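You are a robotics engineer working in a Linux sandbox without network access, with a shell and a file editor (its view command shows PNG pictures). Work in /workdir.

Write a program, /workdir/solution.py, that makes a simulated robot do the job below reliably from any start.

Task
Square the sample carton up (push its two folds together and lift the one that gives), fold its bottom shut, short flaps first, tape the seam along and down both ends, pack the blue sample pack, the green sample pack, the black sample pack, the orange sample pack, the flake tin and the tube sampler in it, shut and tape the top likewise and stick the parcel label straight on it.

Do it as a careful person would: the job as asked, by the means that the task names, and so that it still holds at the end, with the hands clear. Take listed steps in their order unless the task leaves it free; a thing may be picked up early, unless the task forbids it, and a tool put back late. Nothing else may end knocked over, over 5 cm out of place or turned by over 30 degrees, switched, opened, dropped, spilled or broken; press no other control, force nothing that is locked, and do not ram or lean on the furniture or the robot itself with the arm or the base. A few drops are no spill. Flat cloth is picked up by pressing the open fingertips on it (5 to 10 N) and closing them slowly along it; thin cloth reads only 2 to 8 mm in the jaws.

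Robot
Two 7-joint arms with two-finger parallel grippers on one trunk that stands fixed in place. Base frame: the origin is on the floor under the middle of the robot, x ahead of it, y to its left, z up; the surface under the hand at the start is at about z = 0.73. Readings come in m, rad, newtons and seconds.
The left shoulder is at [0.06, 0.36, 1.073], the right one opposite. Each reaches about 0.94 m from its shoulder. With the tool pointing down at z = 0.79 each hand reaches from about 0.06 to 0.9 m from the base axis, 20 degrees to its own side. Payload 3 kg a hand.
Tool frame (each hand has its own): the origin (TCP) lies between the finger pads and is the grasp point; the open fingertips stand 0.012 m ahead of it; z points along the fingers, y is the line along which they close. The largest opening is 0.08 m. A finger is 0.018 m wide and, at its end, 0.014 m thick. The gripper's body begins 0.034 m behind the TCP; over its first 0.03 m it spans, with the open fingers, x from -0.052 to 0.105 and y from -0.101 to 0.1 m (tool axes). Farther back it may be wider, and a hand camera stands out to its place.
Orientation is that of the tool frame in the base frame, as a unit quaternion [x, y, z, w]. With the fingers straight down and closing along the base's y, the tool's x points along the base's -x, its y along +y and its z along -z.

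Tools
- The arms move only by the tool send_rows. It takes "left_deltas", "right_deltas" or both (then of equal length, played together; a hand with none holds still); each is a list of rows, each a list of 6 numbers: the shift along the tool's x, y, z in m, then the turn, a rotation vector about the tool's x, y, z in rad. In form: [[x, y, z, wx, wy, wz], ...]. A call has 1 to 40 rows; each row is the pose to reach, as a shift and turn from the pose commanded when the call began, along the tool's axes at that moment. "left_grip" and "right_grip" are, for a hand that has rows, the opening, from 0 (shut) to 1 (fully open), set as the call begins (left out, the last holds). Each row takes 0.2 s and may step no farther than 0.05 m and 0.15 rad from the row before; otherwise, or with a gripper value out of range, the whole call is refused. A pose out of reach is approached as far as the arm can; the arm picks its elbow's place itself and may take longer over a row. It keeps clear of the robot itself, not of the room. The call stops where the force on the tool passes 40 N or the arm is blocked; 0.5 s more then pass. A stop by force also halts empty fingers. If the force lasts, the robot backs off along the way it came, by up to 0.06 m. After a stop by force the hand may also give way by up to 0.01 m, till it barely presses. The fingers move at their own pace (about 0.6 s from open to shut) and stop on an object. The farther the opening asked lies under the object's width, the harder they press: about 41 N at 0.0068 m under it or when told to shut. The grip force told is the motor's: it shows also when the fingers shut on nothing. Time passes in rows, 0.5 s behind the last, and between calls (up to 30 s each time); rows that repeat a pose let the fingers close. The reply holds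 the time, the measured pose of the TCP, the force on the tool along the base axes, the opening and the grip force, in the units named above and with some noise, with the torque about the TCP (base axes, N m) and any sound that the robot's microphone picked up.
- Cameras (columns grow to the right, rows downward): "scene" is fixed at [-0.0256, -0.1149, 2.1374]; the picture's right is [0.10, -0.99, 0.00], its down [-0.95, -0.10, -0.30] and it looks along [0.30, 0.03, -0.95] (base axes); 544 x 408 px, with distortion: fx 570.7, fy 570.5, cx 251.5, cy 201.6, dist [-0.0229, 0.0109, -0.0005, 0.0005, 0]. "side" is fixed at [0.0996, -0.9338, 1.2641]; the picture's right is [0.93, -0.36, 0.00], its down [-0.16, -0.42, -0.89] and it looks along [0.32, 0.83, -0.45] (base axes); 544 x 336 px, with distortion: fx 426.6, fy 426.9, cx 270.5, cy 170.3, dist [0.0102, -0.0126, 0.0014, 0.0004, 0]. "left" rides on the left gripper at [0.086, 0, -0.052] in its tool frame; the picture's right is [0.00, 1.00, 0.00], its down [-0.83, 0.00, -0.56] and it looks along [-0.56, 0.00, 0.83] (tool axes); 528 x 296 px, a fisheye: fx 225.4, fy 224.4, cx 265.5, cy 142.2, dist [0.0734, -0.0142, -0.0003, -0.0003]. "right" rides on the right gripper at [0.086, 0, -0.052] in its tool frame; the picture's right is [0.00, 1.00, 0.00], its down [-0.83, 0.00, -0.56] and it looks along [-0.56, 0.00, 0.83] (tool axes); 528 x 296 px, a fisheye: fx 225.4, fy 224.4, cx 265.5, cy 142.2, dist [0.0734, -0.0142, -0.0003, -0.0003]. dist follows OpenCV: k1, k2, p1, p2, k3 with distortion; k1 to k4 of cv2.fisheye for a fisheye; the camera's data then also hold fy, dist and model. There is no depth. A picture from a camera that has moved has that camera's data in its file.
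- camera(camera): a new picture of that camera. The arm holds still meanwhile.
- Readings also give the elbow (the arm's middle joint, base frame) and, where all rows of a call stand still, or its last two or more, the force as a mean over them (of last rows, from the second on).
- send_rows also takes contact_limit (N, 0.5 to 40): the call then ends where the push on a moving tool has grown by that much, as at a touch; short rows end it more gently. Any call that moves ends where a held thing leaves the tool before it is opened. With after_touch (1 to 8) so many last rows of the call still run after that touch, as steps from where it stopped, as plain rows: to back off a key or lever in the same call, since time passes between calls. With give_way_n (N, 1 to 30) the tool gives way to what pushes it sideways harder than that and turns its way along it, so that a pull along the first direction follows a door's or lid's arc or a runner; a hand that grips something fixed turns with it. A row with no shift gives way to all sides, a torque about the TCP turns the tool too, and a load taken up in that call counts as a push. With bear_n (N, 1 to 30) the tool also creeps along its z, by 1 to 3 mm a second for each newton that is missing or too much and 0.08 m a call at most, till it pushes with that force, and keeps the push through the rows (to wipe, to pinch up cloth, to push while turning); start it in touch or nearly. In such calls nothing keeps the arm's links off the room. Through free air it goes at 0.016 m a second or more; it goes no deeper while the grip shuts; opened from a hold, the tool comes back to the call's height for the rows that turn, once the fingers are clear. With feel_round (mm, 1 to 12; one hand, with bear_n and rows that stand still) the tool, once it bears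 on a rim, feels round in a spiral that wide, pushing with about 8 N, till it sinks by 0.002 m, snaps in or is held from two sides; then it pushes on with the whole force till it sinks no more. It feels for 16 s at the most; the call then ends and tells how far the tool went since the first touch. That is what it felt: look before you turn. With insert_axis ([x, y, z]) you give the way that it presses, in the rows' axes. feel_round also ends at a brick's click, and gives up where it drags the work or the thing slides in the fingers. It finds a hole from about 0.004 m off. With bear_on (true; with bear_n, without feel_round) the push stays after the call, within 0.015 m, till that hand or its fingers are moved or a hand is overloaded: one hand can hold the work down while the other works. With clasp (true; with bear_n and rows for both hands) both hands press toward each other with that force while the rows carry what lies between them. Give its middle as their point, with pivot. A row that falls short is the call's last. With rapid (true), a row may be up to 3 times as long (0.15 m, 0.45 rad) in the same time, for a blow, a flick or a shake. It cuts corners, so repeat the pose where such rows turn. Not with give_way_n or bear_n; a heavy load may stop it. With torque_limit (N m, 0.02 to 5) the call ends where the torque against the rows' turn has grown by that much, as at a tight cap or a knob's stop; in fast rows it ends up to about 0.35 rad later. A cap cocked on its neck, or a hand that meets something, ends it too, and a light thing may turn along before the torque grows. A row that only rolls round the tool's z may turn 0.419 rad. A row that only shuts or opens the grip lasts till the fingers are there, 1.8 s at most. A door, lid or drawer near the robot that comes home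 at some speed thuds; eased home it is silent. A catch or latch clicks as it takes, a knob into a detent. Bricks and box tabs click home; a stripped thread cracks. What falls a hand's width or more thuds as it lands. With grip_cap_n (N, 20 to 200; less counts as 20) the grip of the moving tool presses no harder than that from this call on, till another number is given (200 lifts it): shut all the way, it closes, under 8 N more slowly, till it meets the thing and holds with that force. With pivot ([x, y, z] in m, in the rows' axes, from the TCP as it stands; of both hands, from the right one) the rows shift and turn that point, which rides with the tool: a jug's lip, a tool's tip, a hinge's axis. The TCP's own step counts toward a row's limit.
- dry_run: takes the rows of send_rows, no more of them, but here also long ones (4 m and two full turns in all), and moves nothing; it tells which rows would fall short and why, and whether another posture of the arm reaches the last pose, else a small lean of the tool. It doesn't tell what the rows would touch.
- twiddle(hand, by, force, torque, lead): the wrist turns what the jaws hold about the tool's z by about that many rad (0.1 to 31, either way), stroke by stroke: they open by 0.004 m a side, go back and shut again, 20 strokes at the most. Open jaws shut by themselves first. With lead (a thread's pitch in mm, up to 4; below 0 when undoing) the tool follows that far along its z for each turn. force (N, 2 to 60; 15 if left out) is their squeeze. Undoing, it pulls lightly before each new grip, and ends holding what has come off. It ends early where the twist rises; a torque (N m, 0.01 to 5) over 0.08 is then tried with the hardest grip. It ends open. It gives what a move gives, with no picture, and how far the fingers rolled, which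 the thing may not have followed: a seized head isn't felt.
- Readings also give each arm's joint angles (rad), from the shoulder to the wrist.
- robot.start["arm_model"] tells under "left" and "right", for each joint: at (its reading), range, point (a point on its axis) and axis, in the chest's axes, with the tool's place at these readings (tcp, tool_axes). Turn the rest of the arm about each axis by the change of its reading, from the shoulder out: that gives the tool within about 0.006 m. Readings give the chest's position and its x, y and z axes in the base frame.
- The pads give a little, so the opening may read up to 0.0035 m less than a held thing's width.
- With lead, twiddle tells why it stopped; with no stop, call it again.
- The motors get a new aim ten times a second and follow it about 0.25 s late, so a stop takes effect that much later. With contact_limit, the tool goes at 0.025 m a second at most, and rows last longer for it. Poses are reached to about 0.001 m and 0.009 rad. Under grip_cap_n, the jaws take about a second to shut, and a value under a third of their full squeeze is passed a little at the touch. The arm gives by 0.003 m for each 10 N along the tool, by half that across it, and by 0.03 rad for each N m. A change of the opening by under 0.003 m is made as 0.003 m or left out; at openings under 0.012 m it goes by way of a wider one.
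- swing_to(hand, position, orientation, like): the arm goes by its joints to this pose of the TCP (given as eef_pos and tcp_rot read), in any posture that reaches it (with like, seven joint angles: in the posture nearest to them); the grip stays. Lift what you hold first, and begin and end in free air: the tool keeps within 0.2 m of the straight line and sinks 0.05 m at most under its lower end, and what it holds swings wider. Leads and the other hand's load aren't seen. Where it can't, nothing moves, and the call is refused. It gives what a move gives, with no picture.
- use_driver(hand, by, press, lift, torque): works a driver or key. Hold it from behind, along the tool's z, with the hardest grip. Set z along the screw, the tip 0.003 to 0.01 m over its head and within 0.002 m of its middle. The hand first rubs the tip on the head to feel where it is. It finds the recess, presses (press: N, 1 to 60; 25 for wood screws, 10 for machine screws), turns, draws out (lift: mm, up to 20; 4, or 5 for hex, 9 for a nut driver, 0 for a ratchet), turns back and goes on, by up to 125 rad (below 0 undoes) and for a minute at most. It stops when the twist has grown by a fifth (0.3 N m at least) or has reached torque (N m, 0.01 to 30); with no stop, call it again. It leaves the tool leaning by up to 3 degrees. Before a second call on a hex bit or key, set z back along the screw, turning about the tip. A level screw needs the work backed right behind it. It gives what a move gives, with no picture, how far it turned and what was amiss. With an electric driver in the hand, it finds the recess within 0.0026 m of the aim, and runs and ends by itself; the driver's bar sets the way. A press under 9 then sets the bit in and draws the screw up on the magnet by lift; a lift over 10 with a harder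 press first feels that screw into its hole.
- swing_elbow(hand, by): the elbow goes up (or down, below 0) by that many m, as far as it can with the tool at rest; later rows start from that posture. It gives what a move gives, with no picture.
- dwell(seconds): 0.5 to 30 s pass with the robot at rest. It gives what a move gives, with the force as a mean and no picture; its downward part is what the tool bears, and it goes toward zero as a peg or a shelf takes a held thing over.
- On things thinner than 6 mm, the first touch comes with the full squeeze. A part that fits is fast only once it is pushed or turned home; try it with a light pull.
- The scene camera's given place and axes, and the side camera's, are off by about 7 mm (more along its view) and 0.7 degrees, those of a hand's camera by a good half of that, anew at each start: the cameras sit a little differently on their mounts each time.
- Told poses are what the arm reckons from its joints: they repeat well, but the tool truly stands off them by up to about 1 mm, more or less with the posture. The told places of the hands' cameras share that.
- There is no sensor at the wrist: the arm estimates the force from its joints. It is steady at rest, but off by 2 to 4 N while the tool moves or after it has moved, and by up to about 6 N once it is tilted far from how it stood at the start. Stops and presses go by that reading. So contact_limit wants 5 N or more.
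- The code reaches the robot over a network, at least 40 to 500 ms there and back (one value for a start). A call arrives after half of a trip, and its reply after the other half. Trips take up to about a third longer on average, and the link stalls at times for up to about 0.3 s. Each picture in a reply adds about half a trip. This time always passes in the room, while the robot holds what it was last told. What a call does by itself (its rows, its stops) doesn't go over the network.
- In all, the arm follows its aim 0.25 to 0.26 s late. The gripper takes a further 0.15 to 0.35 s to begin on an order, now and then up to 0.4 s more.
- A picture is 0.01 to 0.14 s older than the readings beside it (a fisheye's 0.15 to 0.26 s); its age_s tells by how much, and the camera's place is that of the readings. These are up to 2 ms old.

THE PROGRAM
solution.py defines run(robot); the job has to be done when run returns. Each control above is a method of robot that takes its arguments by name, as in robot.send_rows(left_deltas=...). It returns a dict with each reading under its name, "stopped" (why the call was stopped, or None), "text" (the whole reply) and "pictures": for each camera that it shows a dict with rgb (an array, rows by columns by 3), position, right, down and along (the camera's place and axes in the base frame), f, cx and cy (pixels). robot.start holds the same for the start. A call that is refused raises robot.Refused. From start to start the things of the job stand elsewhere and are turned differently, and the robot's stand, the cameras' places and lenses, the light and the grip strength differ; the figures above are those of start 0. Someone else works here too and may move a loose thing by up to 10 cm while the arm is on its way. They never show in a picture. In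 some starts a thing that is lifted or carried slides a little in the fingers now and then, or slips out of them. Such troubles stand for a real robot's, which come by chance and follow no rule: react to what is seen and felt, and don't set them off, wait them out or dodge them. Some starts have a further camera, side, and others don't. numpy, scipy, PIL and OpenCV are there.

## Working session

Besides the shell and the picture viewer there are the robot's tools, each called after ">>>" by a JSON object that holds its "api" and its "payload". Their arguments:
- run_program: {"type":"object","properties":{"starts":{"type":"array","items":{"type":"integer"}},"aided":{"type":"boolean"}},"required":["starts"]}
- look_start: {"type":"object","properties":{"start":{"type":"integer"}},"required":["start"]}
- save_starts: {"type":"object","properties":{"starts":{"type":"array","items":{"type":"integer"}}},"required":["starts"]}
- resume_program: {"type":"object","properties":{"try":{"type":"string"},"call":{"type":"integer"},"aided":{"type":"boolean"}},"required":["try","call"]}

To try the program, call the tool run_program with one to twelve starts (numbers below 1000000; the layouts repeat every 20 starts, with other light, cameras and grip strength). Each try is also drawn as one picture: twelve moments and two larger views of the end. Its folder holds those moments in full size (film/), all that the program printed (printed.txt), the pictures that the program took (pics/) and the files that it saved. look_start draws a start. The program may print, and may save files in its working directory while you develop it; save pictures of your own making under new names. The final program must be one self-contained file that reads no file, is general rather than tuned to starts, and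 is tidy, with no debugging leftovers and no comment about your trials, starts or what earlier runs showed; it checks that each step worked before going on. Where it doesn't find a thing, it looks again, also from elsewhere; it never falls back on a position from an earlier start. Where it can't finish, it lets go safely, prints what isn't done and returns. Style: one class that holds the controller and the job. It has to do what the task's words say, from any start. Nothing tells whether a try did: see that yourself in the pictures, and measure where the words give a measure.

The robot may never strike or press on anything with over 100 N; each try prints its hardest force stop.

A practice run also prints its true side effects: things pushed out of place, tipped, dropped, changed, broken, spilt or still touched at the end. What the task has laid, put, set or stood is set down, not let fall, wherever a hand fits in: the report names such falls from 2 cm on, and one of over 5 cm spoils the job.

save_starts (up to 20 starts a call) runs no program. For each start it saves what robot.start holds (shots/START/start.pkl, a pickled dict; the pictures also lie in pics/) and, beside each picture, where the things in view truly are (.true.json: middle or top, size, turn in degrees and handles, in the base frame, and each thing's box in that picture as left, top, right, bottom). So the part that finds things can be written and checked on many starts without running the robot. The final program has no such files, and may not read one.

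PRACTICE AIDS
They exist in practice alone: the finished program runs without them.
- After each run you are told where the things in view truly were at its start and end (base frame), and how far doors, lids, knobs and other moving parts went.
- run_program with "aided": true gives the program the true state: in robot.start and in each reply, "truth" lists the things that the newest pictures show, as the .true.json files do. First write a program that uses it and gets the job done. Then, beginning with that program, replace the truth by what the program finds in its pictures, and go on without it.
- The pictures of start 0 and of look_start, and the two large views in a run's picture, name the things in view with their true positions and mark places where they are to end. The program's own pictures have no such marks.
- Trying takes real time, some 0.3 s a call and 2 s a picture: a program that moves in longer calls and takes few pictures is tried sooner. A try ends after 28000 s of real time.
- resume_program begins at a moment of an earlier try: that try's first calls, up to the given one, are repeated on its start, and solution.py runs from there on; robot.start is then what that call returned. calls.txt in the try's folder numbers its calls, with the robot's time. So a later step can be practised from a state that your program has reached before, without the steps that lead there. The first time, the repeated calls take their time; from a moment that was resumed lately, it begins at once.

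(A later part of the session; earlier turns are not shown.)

View /workdir/v/scene.png

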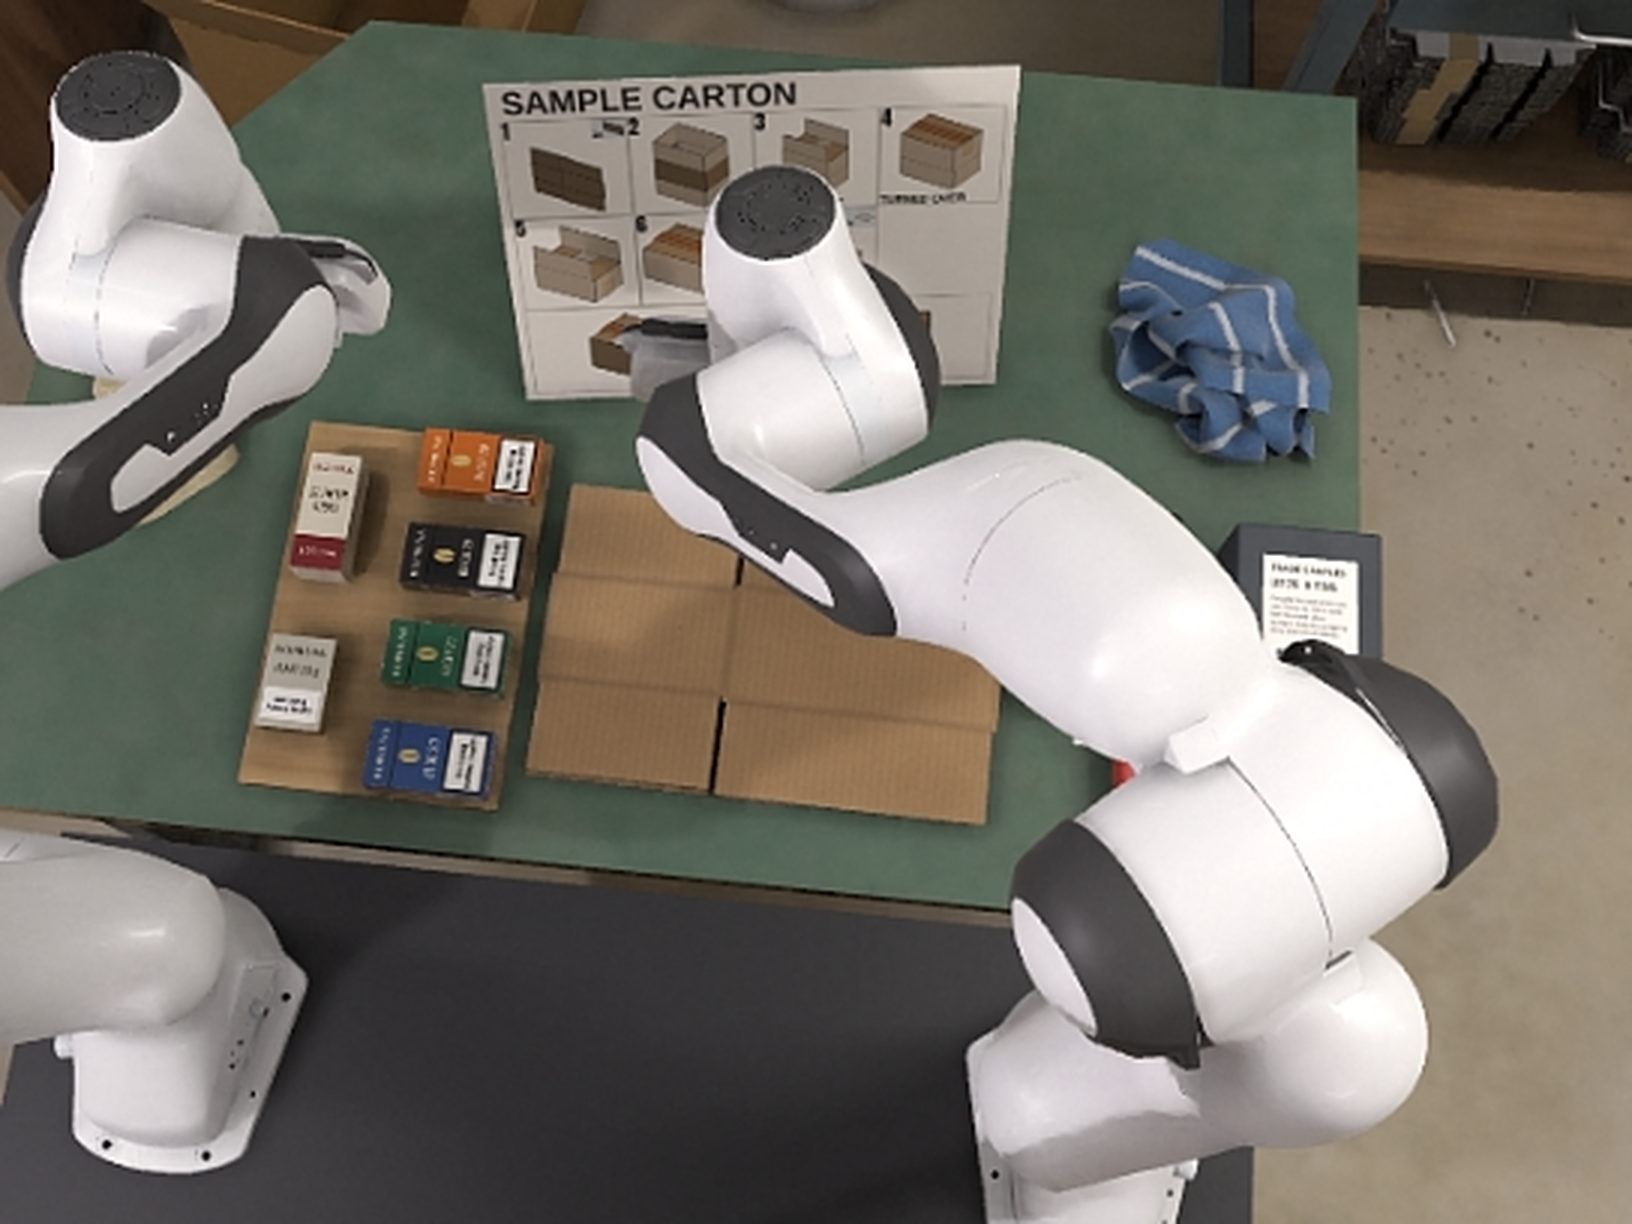

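View /workdir/v/side.png

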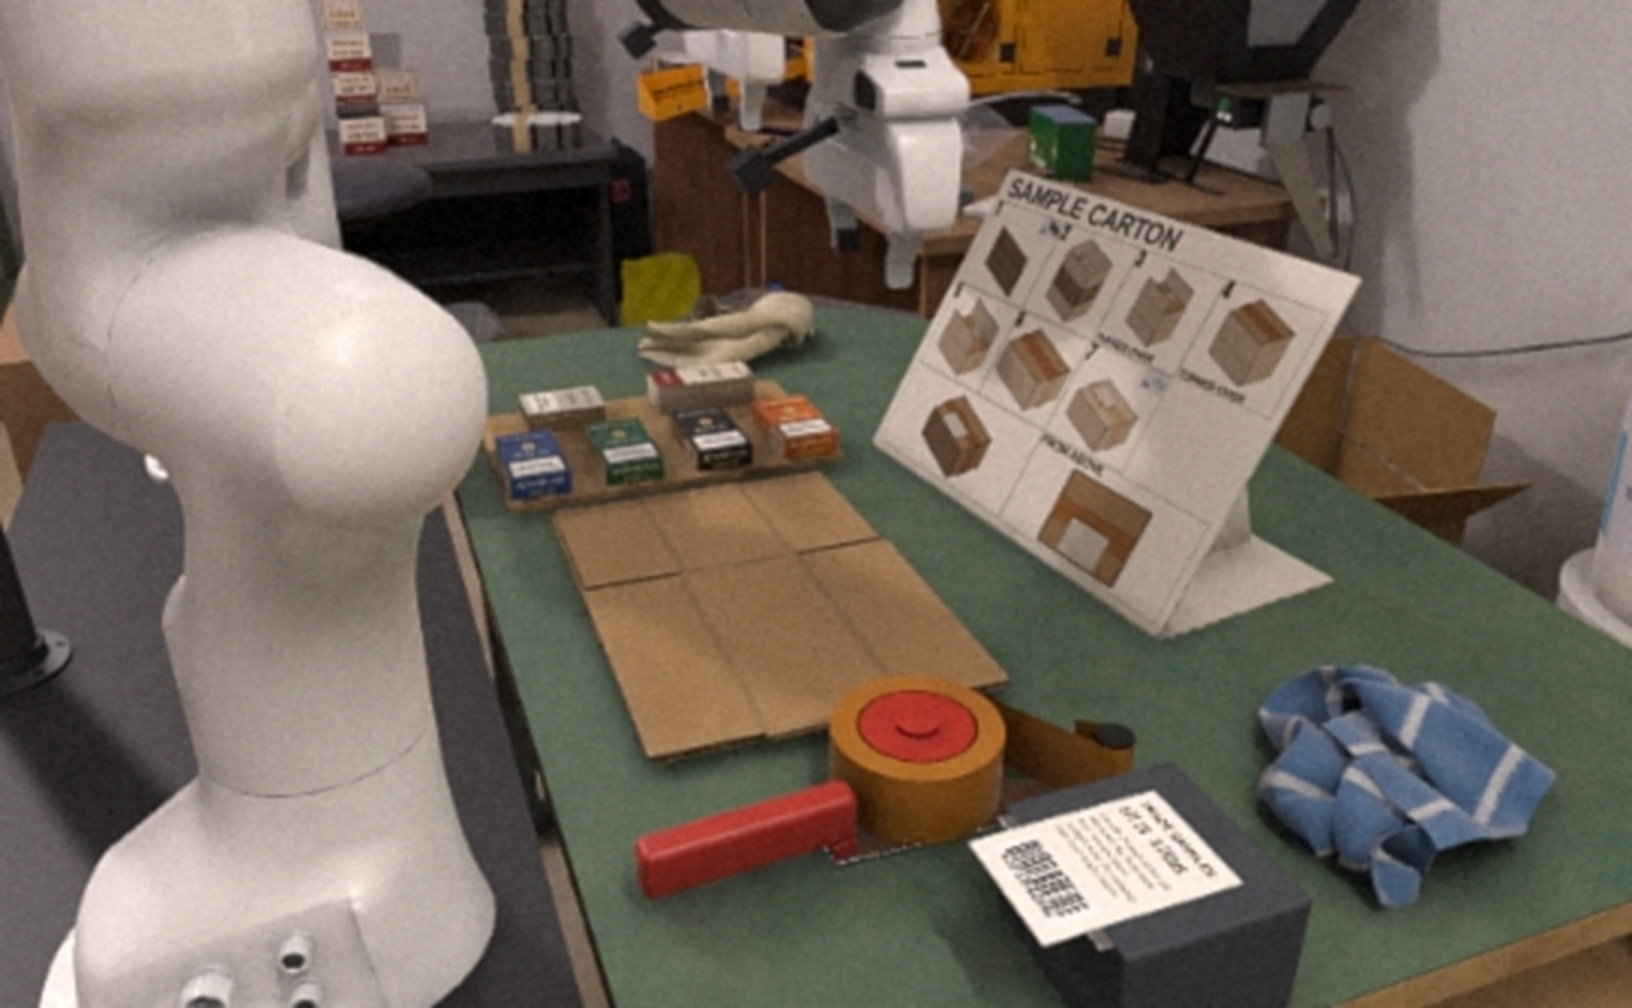

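```bash
cd /workdir; python3 -c "
from PIL import Image
import os
for k in range(2):
  W=Image.new('RGB',(544*4,408*3))
  for i in range(10):
    im=Image.open(f'shots/{k*10+i}/pics/000_scene.png'); print(im.size); W.paste(im,((i%4)*544,(i//4)*408))
  W.save(f'v/all{k}.png')
"
python3 - <<'E'
import json,pickle
for s in range(20):
    d=pickle.load(open(f'/workdir/shots/{s}/start.pkl','rb'))
    T={}
    packs=set()
    for c in d['pictures']:
        for t in json.load(open(f'/workdir/shots/{s}/pics/000_{c}.true.json'))['things']:
            if t['name']=='sample pack': packs.add((tuple(t['centre']),t['yaw'],tuple(t['size'])))
            else: T[t['name']]=t
    print('---',s,d['left_eef_pos'],d['right_eef_pos'],d['chest position'],d['pictures']['scene']['position'],d['pictures']['side']['position'])
    for n,t in T.items():
        if 'flap' in n or 'wall' in n: continue
        print('  ',n,t.get('centre',t.get('top')),t.get('size'),t.get('yaw'),t.get('handles',''))
    print('  ',sorted(packs))
E
```

```text
(544, 408)
(544, 408)
(544, 408)
(544, 408)
(544, 408)
(544, 408)
(544, 408)
(544, 408)
(544, 408)
(544, 408)
(544, 408)
(544, 408)
(544, 408)
(544, 408)
(544, 408)
(544, 408)
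(544, 408)
(544, 408)
(544, 408)
(544, 408)
--- 0 [0.4923, 0.295, 1.0493] [0.4795, -0.0729, 1.0038] [0.0001, -0.0002, 1.073] [-0.0256 -0.1149  2.1374] [ 0.0996 -0.9338  1.2641]
   sample carton [0.381, 0.001, 0.732] [0.23, 0.101, 0.004] -91.0 
   sample carton inside [0.336, 0.002, 0.813] [0.218, 0.148] -91.0 
   flake tin [0.304, 0.314, 0.753] [0.056, 0.08, 0.024] -91.0 
   tube sampler [0.454, 0.313, 0.757] [0.045, 0.106, 0.033] -91.0 
   parcel label [0.423, -0.515, 0.805] [0.076, 0.114, 0.0] -90.0 
   carton leaflet [0.714, -0.033, 0.863] [0.42, 0.193, 0.265] -82.0 
   [((0.251, 0.193, 0.752), -1.0, (0.056, 0.103, 0.023)), ((0.339, 0.192, 0.752), -1.0, (0.056, 0.103, 0.023)), ((0.427, 0.191, 0.752), -1.0, (0.056, 0.103, 0.023)), ((0.515, 0.19, 0.752), -1.0, (0.056, 0.103, 0.023))]
--- 1 [0.5643, 0.4093, 1.0068] [0.4814, -0.0639, 1.024] [-0.0001, -0.0002, 1.0731] [0.4886 0.1179 1.8525] [0.0152 0.779  1.2169]
   sample carton [0.449, 0.003, 0.732] [0.23, 0.101, 0.004] -93.0 
   sample carton inside [0.405, 0.005, 0.813] [0.218, 0.148] -93.0 
   flake tin [0.358, 0.326, 0.753] [0.056, 0.08, 0.024] -90.0 
   tube sampler [0.508, 0.325, 0.757] [0.045, 0.106, 0.033] -90.0 
   parcel label [0.39, -0.509, 0.805] [0.076, 0.114, 0.0] -98.0 
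   muslin [0.613, 0.49, 0.752] None None 
   [((0.306, 0.204, 0.752), 0.0, (0.056, 0.103, 0.023)), ((0.394, 0.203, 0.752), 0.0, (0.056, 0.103, 0.023)), ((0.482, 0.203, 0.752), 0.0, (0.056, 0.103, 0.023)), ((0.57, 0.203, 0.752), 0.0, (0.056, 0.103, 0.023))]
--- 2 [0.3951, 0.3306, 1.0573] [0.6455, -0.1584, 0.9676] [-0.0001, 0.0, 1.0731] [ 0.4407 -0.0299  1.8932] [0.1683 0.8055 1.2737]
   sample carton [0.38, 0.0, 0.732] [0.23, 0.101, 0.004] -90.0 
   sample carton inside [0.335, 0.0, 0.813] [0.218, 0.148] -90.0 
   flake tin [0.313, 0.318, 0.753] [0.056, 0.08, 0.024] -88.0 
   tube sampler [0.463, 0.324, 0.757] [0.045, 0.106, 0.033] -88.0 
   parcel label [0.447, -0.512, 0.805] [0.076, 0.114, 0.0] -93.0 
   carton leaflet [0.716, 0.093, 0.863] [0.42, 0.193, 0.265] -99.0 
   sample board [0.396, 0.251, 0.735] [0.22, 0.33, 0.011] -88.0 
   red tape gun [0.388, -0.342, 0.759] [0.307, 0.125, 0.058] 3.0 [[0.296, -0.364, 0.759]]
   [((0.266, 0.194, 0.752), 2.0, (0.056, 0.103, 0.023)), ((0.354, 0.197, 0.752), 2.0, (0.056, 0.103, 0.023)), ((0.442, 0.201, 0.752), 2.0, (0.056, 0.103, 0.023)), ((0.53, 0.204, 0.752), 2.0, (0.056, 0.103, 0.023))]
--- 3 [0.5384, 0.3481, 1.0098] [0.529, -0.1045, 1.0385] [-0.0001, 0.0002, 1.0728] [ 0.0024 -0.0864  2.1804] [-0.0012  0.833   1.0597]
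   sample carton [0.492, 0.034, 0.732] [0.23, 0.101, 0.004] -91.0 
   sample carton inside [0.447, 0.034, 0.813] [0.218, 0.148] -91.0 
   flake tin [0.403, 0.383, 0.753] [0.056, 0.08, 0.024] -93.0 
   tube sampler [0.552, 0.376, 0.757] [0.045, 0.106, 0.033] -93.0 
   parcel label [0.504, -0.466, 0.805] [0.076, 0.114, 0.0] -87.0 
   sample board [0.479, 0.31, 0.735] [0.22, 0.33, 0.011] -93.0 
   red tape gun [0.495, -0.306, 0.759] [0.307, 0.125, 0.058] 2.0 [[0.402, -0.326, 0.759]]
   [((0.345, 0.264, 0.752), -3.0, (0.056, 0.103, 0.023)), ((0.433, 0.26, 0.752), -3.0, (0.056, 0.103, 0.023)), ((0.521, 0.256, 0.752), -3.0, (0.056, 0.103, 0.023)), ((0.609, 0.252, 0.752), -3.0, (0.056, 0.103, 0.023))]
--- 4 [0.5861, 0.2691, 1.0107] [0.6466, -0.1843, 1.0215] [0.0001, -0.0001, 1.0732] [ 0.3008 -0.0045  1.8707] [0.2955 0.8252 1.1931]
   sample carton [0.516, -0.125, 0.732] [0.23, 0.101, 0.004] 178.0 
   sample carton inside [0.518, -0.08, 0.813] [0.218, 0.148] 178.0 
   flake tin [0.354, 0.317, 0.753] [0.056, 0.08, 0.024] -87.0 
   tube sampler [0.503, 0.326, 0.757] [0.045, 0.106, 0.033] -87.0 
   parcel label [0.439, -0.508, 0.805] [0.076, 0.114, 0.0] -93.0 
   sample board [0.437, 0.252, 0.735] [0.22, 0.33, 0.011] -87.0 
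   carton leaflet [0.777, 0.061, 0.863] [0.42, 0.193, 0.265] -93.0 
   muslin [0.613, 0.49, 0.752] None None 
   [((0.309, 0.193, 0.752), 3.0, (0.056, 0.103, 0.023)), ((0.396, 0.198, 0.752), 3.0, (0.056, 0.103, 0.023)), ((0.484, 0.203, 0.752), 3.0, (0.056, 0.103, 0.023)), ((0.572, 0.208, 0.752), 3.0, (0.056, 0.103, 0.023))]
--- 5 [0.622, 0.3053, 1.072] [0.5199, -0.1783, 1.0264] [-0.0001, 0.0003, 1.073] [0.1229 0.1016 1.8545] [0.0548 0.7751 1.1849]
   sample carton [0.396, -0.05, 0.732] [0.23, 0.101, 0.004] -84.0 
   sample carton inside [0.352, -0.055, 0.813] [0.218, 0.148] -84.0 
   flake tin [0.297, 0.278, 0.753] [0.056, 0.08, 0.024] -88.0 
   tube sampler [0.447, 0.283, 0.757] [0.045, 0.106, 0.033] -88.0 
   parcel label [0.43, -0.56, 0.805] [0.076, 0.114, 0.0] -88.0 
   carton leaflet [0.697, -0.02, 0.863] [0.42, 0.193, 0.265] -87.0 
   muslin [0.563, 0.44, 0.752] None None 
   [((0.249, 0.154, 0.752), 2.0, (0.056, 0.103, 0.023)), ((0.337, 0.157, 0.752), 2.0, (0.056, 0.103, 0.023)), ((0.425, 0.16, 0.752), 2.0, (0.056, 0.103, 0.023)), ((0.513, 0.163, 0.752), 2.0, (0.056, 0.103, 0.023))]
--- 6 [0.4903, 0.2867, 1.0427] [0.6015, -0.2408, 1.0705] [-0.0, 0.0001, 1.0731] [ 0.2685 -0.0586  1.8485] [-0.0234 -0.944   1.1644]
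   sample carton [0.462, -0.043, 0.732] [0.23, 0.101, 0.004] -86.0 
   sample carton inside [0.417, -0.046, 0.813] [0.218, 0.148] -86.0 
   flake tin [0.402, 0.282, 0.753] [0.056, 0.08, 0.024] -90.0 
   tube sampler [0.552, 0.282, 0.757] [0.045, 0.106, 0.033] -90.0 
   parcel label [0.527, -0.57, 0.805] [0.076, 0.114, 0.0] -89.0 
   sample board [0.482, 0.212, 0.735] [0.22, 0.33, 0.011] -90.0 
   red tape gun [0.509, -0.404, 0.759] [0.307, 0.125, 0.058] -8.0 [[0.414, -0.408, 0.759]]
   muslin [0.663, 0.44, 0.752] None None 
   [((0.351, 0.16, 0.752), 0.0, (0.056, 0.103, 0.023)), ((0.439, 0.16, 0.752), 0.0, (0.056, 0.103, 0.023)), ((0.527, 0.16, 0.752), 0.0, (0.056, 0.103, 0.023)), ((0.615, 0.16, 0.752), 0.0, (0.056, 0.103, 0.023))]
--- 7 [0.3854, 0.3578, 1.0362] [0.652, -0.0023, 0.9701] [0.0003, -0.0, 1.0729] [ 0.4137 -0.0795  1.8665] [-0.2489  1.473   1.5145]
   sample carton [0.489, 0.108, 0.732] [0.23, 0.101, 0.004] -92.0 
   sample carton inside [0.445, 0.109, 0.813] [0.218, 0.148] -92.0 
   flake tin [0.365, 0.425, 0.753] [0.056, 0.08, 0.024] -90.0 
   tube sampler [0.515, 0.425, 0.757] [0.045, 0.106, 0.033] -90.0 
   parcel label [0.508, -0.407, 0.805] [0.076, 0.114, 0.0] -93.0 
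   carton leaflet [0.751, -0.001, 0.863] [0.42, 0.193, 0.265] -92.0 
   sample board [0.445, 0.355, 0.735] [0.22, 0.33, 0.011] -90.0 
   [((0.313, 0.303, 0.752), 0.0, (0.056, 0.103, 0.023)), ((0.401, 0.303, 0.752), 0.0, (0.056, 0.103, 0.023)), ((0.489, 0.303, 0.752), 0.0, (0.056, 0.103, 0.023)), ((0.577, 0.303, 0.752), 0.0, (0.056, 0.103, 0.023))]
--- 8 [0.5135, 0.2952, 1.0679] [0.5524, -0.1123, 1.0295] [-0.0001, -0.0001, 1.0729] [ 0.0295 -0.0886  2.1487] [ 0.0489 -0.9401  1.1291]
   sample carton [0.394, -0.003, 0.732] [0.23, 0.101, 0.004] -78.0 
   sample carton inside [0.351, -0.013, 0.813] [0.218, 0.148] -78.0 
   flake tin [0.303, 0.344, 0.753] [0.056, 0.08, 0.024] -91.0 
   tube sampler [0.453, 0.34, 0.757] [0.045, 0.106, 0.033] -91.0 
   parcel label [0.431, -0.507, 0.805] [0.076, 0.114, 0.0] -92.0 
   carton leaflet [0.725, 0.002, 0.863] [0.42, 0.193, 0.265] -77.0 
   sample board [0.381, 0.272, 0.735] [0.22, 0.33, 0.011] -91.0 
   [((0.248, 0.223, 0.752), -1.0, (0.056, 0.103, 0.023)), ((0.336, 0.221, 0.752), -1.0, (0.056, 0.103, 0.023)), ((0.424, 0.219, 0.752), -1.0, (0.056, 0.103, 0.023)), ((0.512, 0.217, 0.752), -1.0, (0.056, 0.103, 0.023))]
--- 9 [0.4488, 0.3471, 1.0761] [0.5714, -0.1685, 1.0426] [0.0002, -0.0, 1.073] [ 0.2821 -0.0934  1.8452] [0.1405 0.8134 1.1003]
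   sample carton [0.627, 0.044, 0.732] [0.23, 0.101, 0.004] -91.0 
   sample carton inside [0.582, 0.044, 0.813] [0.218, 0.148] -91.0 
   flake tin [0.567, 0.373, 0.753] [0.056, 0.08, 0.024] -89.0 
   tube sampler [0.717, 0.375, 0.757] [0.045, 0.106, 0.033] -89.0 
   parcel label [0.656, -0.461, 0.805] [0.076, 0.114, 0.0] -94.0 
   red tape gun [0.673, -0.291, 0.759] [0.307, 0.125, 0.058] -6.0 [[0.578, -0.298, 0.759]]
   [((0.517, 0.25, 0.752), 1.0, (0.056, 0.103, 0.023)), ((0.605, 0.252, 0.752), 1.0, (0.056, 0.103, 0.023)), ((0.693, 0.253, 0.752), 1.0, (0.056, 0.103, 0.023)), ((0.781, 0.255, 0.752), 1.0, (0.056, 0.103, 0.023))]
--- 10 [0.4242, 0.4172, 1.0442] [0.5227, -0.0079, 1.0458] [-0.0002, -0.0001, 1.073] [0.4931 0.139  1.8336] [ 0.2981 -0.8794  1.214 ]
   sample carton [0.502, 0.091, 0.732] [0.23, 0.101, 0.004] -89.0 
   sample carton inside [0.457, 0.091, 0.813] [0.218, 0.148] -89.0 
   flake tin [0.407, 0.413, 0.753] [0.056, 0.08, 0.024] -87.0 
   tube sampler [0.556, 0.422, 0.757] [0.045, 0.106, 0.033] -87.0 
   parcel label [0.545, -0.42, 0.805] [0.076, 0.114, 0.0] -91.0 
   sample board [0.49, 0.348, 0.735] [0.22, 0.33, 0.011] -87.0 
   [((0.361, 0.289, 0.752), 3.0, (0.056, 0.103, 0.023)), ((0.449, 0.294, 0.752), 3.0, (0.056, 0.103, 0.023)), ((0.537, 0.299, 0.752), 3.0, (0.056, 0.103, 0.023)), ((0.625, 0.303, 0.752), 3.0, (0.056, 0.103, 0.023))]
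--- 11 [0.3575, 0.4095, 1.0208] [0.4841, 0.0294, 1.0752] [-0.0001, 0.0001, 1.073] [0.4848 0.1377 1.8491] [0.0149 0.845  1.1772]
   sample carton [0.441, 0.098, 0.732] [0.23, 0.101, 0.004] -83.0 
   sample carton inside [0.397, 0.092, 0.813] [0.218, 0.148] -83.0 
   flake tin [0.346, 0.424, 0.753] [0.056, 0.08, 0.024] -86.0 
   tube sampler [0.495, 0.434, 0.757] [0.045, 0.106, 0.033] -86.0 
   parcel label [0.446, -0.411, 0.805] [0.076, 0.114, 0.0] -96.0 
   sample board [0.43, 0.36, 0.735] [0.22, 0.33, 0.011] -86.0 
   [((0.302, 0.298, 0.752), 4.0, (0.056, 0.103, 0.023)), ((0.39, 0.305, 0.752), 4.0, (0.056, 0.103, 0.023)), ((0.478, 0.311, 0.752), 4.0, (0.056, 0.103, 0.023)), ((0.566, 0.317, 0.752), 4.0, (0.056, 0.103, 0.023))]
--- 12 [0.4861, 0.367, 1.0103] [0.5785, -0.1161, 1.0442] [-0.0003, 0.0, 1.0729] [0.29   0.0047 1.8533] [0.0844 0.8029 1.2072]
   sample carton [0.507, 0.053, 0.732] [0.23, 0.101, 0.004] -103.0 
   sample carton inside [0.464, 0.063, 0.813] [0.218, 0.148] -103.0 
   flake tin [0.398, 0.384, 0.753] [0.056, 0.08, 0.024] -91.0 
   tube sampler [0.548, 0.381, 0.757] [0.045, 0.106, 0.033] -91.0 
   parcel label [0.509, -0.457, 0.805] [0.076, 0.114, 0.0] -94.0 
   sample board [0.476, 0.313, 0.735] [0.22, 0.33, 0.011] -91.0 
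   red tape gun [0.456, -0.29, 0.759] [0.307, 0.125, 0.058] -6.0 [[0.361, -0.298, 0.759]]
   muslin [0.663, 0.54, 0.752] None None 
   [((0.343, 0.264, 0.752), -1.0, (0.056, 0.103, 0.023)), ((0.431, 0.262, 0.752), -1.0, (0.056, 0.103, 0.023)), ((0.519, 0.26, 0.752), -1.0, (0.056, 0.103, 0.023)), ((0.607, 0.258, 0.752), -1.0, (0.056, 0.103, 0.023))]
--- 13 [0.4845, 0.4493, 1.0668] [0.6301, -0.0363, 1.0391] [-0.0, 0.0, 1.0732] [0.3889 0.0947 1.8752] [0.1803 0.9221 1.1173]
   sample carton [0.479, 0.118, 0.732] [0.23, 0.101, 0.004] -85.0 
   sample carton inside [0.435, 0.114, 0.813] [0.218, 0.148] -85.0 
   flake tin [0.423, 0.445, 0.753] [0.056, 0.08, 0.024] -92.0 
   tube sampler [0.573, 0.439, 0.757] [0.045, 0.106, 0.033] -92.0 
   parcel label [0.5, -0.42, 0.805] [0.076, 0.114, 0.0] -90.0 
   carton leaflet [0.803, 0.048, 0.863] [0.42, 0.193, 0.265] -92.0 
   sample board [0.5, 0.372, 0.735] [0.22, 0.33, 0.011] -92.0 
   [((0.366, 0.325, 0.752), -2.0, (0.056, 0.103, 0.023)), ((0.454, 0.322, 0.752), -2.0, (0.056, 0.103, 0.023)), ((0.542, 0.318, 0.752), -2.0, (0.056, 0.103, 0.023)), ((0.63, 0.315, 0.752), -2.0, (0.056, 0.103, 0.023))]
--- 14 [0.4349, 0.4375, 1.022] [0.648, -0.0225, 1.0168] [-0.0001, 0.0001, 1.073] [0.4644 0.0366 2.2236] [-0.0092  0.7824  1.2566]
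   sample carton [0.43, 0.05, 0.732] [0.23, 0.101, 0.004] -90.0 
   sample carton inside [0.385, 0.05, 0.813] [0.218, 0.148] -90.0 
   flake tin [0.346, 0.365, 0.753] [0.056, 0.08, 0.024] -88.0 
   tube sampler [0.496, 0.37, 0.757] [0.045, 0.106, 0.033] -88.0 
   parcel label [0.454, -0.454, 0.805] [0.076, 0.114, 0.0] -89.0 
   carton leaflet [0.771, 0.033, 0.863] [0.42, 0.193, 0.265] -97.0 
   sample board [0.429, 0.298, 0.735] [0.22, 0.33, 0.011] -88.0 
   muslin [0.613, 0.54, 0.752] None None 
   [((0.299, 0.241, 0.752), 2.0, (0.056, 0.103, 0.023)), ((0.387, 0.244, 0.752), 2.0, (0.056, 0.103, 0.023)), ((0.474, 0.247, 0.752), 2.0, (0.056, 0.103, 0.023)), ((0.562, 0.25, 0.752), 2.0, (0.056, 0.103, 0.023))]
--- 15 [0.4123, 0.368, 1.0371] [0.5133, -0.0275, 1.0183] [0.0001, 0.0, 1.0729] [0.579  0.1036 1.8319] [0.0508 0.8049 1.2138]
   sample carton [0.494, 0.11, 0.732] [0.23, 0.101, 0.004] -89.0 
   sample carton inside [0.449, 0.109, 0.813] [0.218, 0.148] -89.0 
   flake tin [0.417, 0.428, 0.753] [0.056, 0.08, 0.024] -92.0 
   tube sampler [0.567, 0.424, 0.757] [0.045, 0.106, 0.033] -92.0 
   parcel label [0.498, -0.411, 0.805] [0.076, 0.114, 0.0] -91.0 
   sample board [0.495, 0.356, 0.735] [0.22, 0.33, 0.011] -92.0 
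   red tape gun [0.504, -0.238, 0.759] [0.307, 0.125, 0.058] -4.0 [[0.41, -0.249, 0.759]]
   [((0.361, 0.308, 0.752), -2.0, (0.056, 0.103, 0.023)), ((0.449, 0.305, 0.752), -2.0, (0.056, 0.103, 0.023)), ((0.537, 0.303, 0.752), -2.0, (0.056, 0.103, 0.023)), ((0.625, 0.3, 0.752), -2.0, (0.056, 0.103, 0.023))]
--- 16 [0.4852, 0.4397, 1.0107] [0.4085, -0.0349, 1.0635] [-0.0, 0.0001, 1.0729] [0.26   0.1297 1.7982] [ 0.1045 -0.821   1.222 ]
   sample carton [0.538, 0.045, 0.732] [0.23, 0.101, 0.004] -84.0 
   sample carton inside [0.493, 0.04, 0.813] [0.218, 0.148] -84.0 
   flake tin [0.459, 0.382, 0.753] [0.056, 0.08, 0.024] -93.0 
   tube sampler [0.609, 0.374, 0.757] [0.045, 0.106, 0.033] -93.0 
   parcel label [0.544, -0.46, 0.805] [0.076, 0.114, 0.0] -95.0 
   sample board [0.535, 0.308, 0.735] [0.22, 0.33, 0.011] -93.0 
   muslin [0.713, 0.54, 0.752] None None 
   [((0.401, 0.263, 0.752), -3.0, (0.056, 0.103, 0.023)), ((0.489, 0.258, 0.752), -3.0, (0.056, 0.103, 0.023)), ((0.576, 0.253, 0.752), -3.0, (0.056, 0.103, 0.023)), ((0.664, 0.248, 0.752), -3.0, (0.056, 0.103, 0.023))]
--- 17 [0.4997, 0.281, 0.9814] [0.5739, -0.1219, 0.9797] [-0.0001, 0.0, 1.073] [0.2448 0.0479 1.8155] [0.5394 0.8432 1.301 ]
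   sample carton [0.611, 0.047, 0.732] [0.23, 0.101, 0.004] -71.0 
   sample carton inside [0.569, 0.032, 0.813] [0.218, 0.148] -71.0 
   flake tin [0.556, 0.379, 0.753] [0.056, 0.08, 0.024] -88.0 
   tube sampler [0.705, 0.385, 0.757] [0.045, 0.106, 0.033] -88.0 
   parcel label [0.68, -0.464, 0.805] [0.076, 0.114, 0.0] -91.0 
   sample board [0.638, 0.312, 0.735] [0.22, 0.33, 0.011] -88.0 
   red tape gun [0.698, -0.286, 0.759] [0.307, 0.125, 0.058] 0.0 [[0.605, -0.303, 0.759]]
   [((0.509, 0.255, 0.752), 2.0, (0.056, 0.103, 0.023)), ((0.597, 0.258, 0.752), 2.0, (0.056, 0.103, 0.023)), ((0.684, 0.262, 0.752), 2.0, (0.056, 0.103, 0.023)), ((0.772, 0.266, 0.752), 2.0, (0.056, 0.103, 0.023))]
--- 18 [0.5236, 0.3896, 1.0594] [0.6118, -0.102, 1.0686] [0.0001, -0.0001, 1.0729] [ 0.2032 -0.0308  1.8037] [ 0.0506 -0.7923  1.1357]
   sample carton [0.58, 0.1, 0.732] [0.23, 0.101, 0.004] -90.0 
   sample carton inside [0.535, 0.1, 0.813] [0.218, 0.148] -90.0 
   flake tin [0.508, 0.418, 0.753] [0.056, 0.08, 0.024] -85.0 
   tube sampler [0.657, 0.43, 0.757] [0.045, 0.106, 0.033] -85.0 
   parcel label [0.61, -0.413, 0.805] [0.076, 0.114, 0.0] -85.0 
   sample board [0.593, 0.355, 0.735] [0.22, 0.33, 0.011] -85.0 
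   red tape gun [0.6, -0.252, 0.759] [0.307, 0.125, 0.058] 3.0 [[0.507, -0.274, 0.759]]
   [((0.466, 0.293, 0.752), 5.0, (0.056, 0.103, 0.023)), ((0.553, 0.3, 0.752), 5.0, (0.056, 0.103, 0.023)), ((0.641, 0.307, 0.752), 5.0, (0.056, 0.103, 0.023)), ((0.729, 0.314, 0.752), 5.0, (0.056, 0.103, 0.023))]
--- 19 [0.448, 0.4632, 1.05] [0.5407, 0.0053, 1.0463] [0.0001, 0.0, 1.0732] [0.1923 0.1383 1.8165] [0.0154 0.8349 1.1173]
   sample carton [0.524, 0.113, 0.732] [0.23, 0.101, 0.004] -86.0 
   sample carton inside [0.479, 0.11, 0.813] [0.218, 0.148] -86.0 
   flake tin [0.417, 0.441, 0.753] [0.056, 0.08, 0.024] -89.0 
   tube sampler [0.567, 0.445, 0.757] [0.045, 0.106, 0.033] -89.0 
   parcel label [0.518, -0.408, 0.805] [0.076, 0.114, 0.0] -89.0 
   sample board [0.499, 0.373, 0.735] [0.22, 0.33, 0.011] -89.0 
   [((0.368, 0.318, 0.752), 1.0, (0.056, 0.103, 0.023)), ((0.456, 0.32, 0.752), 1.0, (0.056, 0.103, 0.023)), ((0.544, 0.322, 0.752), 1.0, (0.056, 0.103, 0.023)), ((0.632, 0.324, 0.752), 1.0, (0.056, 0.103, 0.023))]
```

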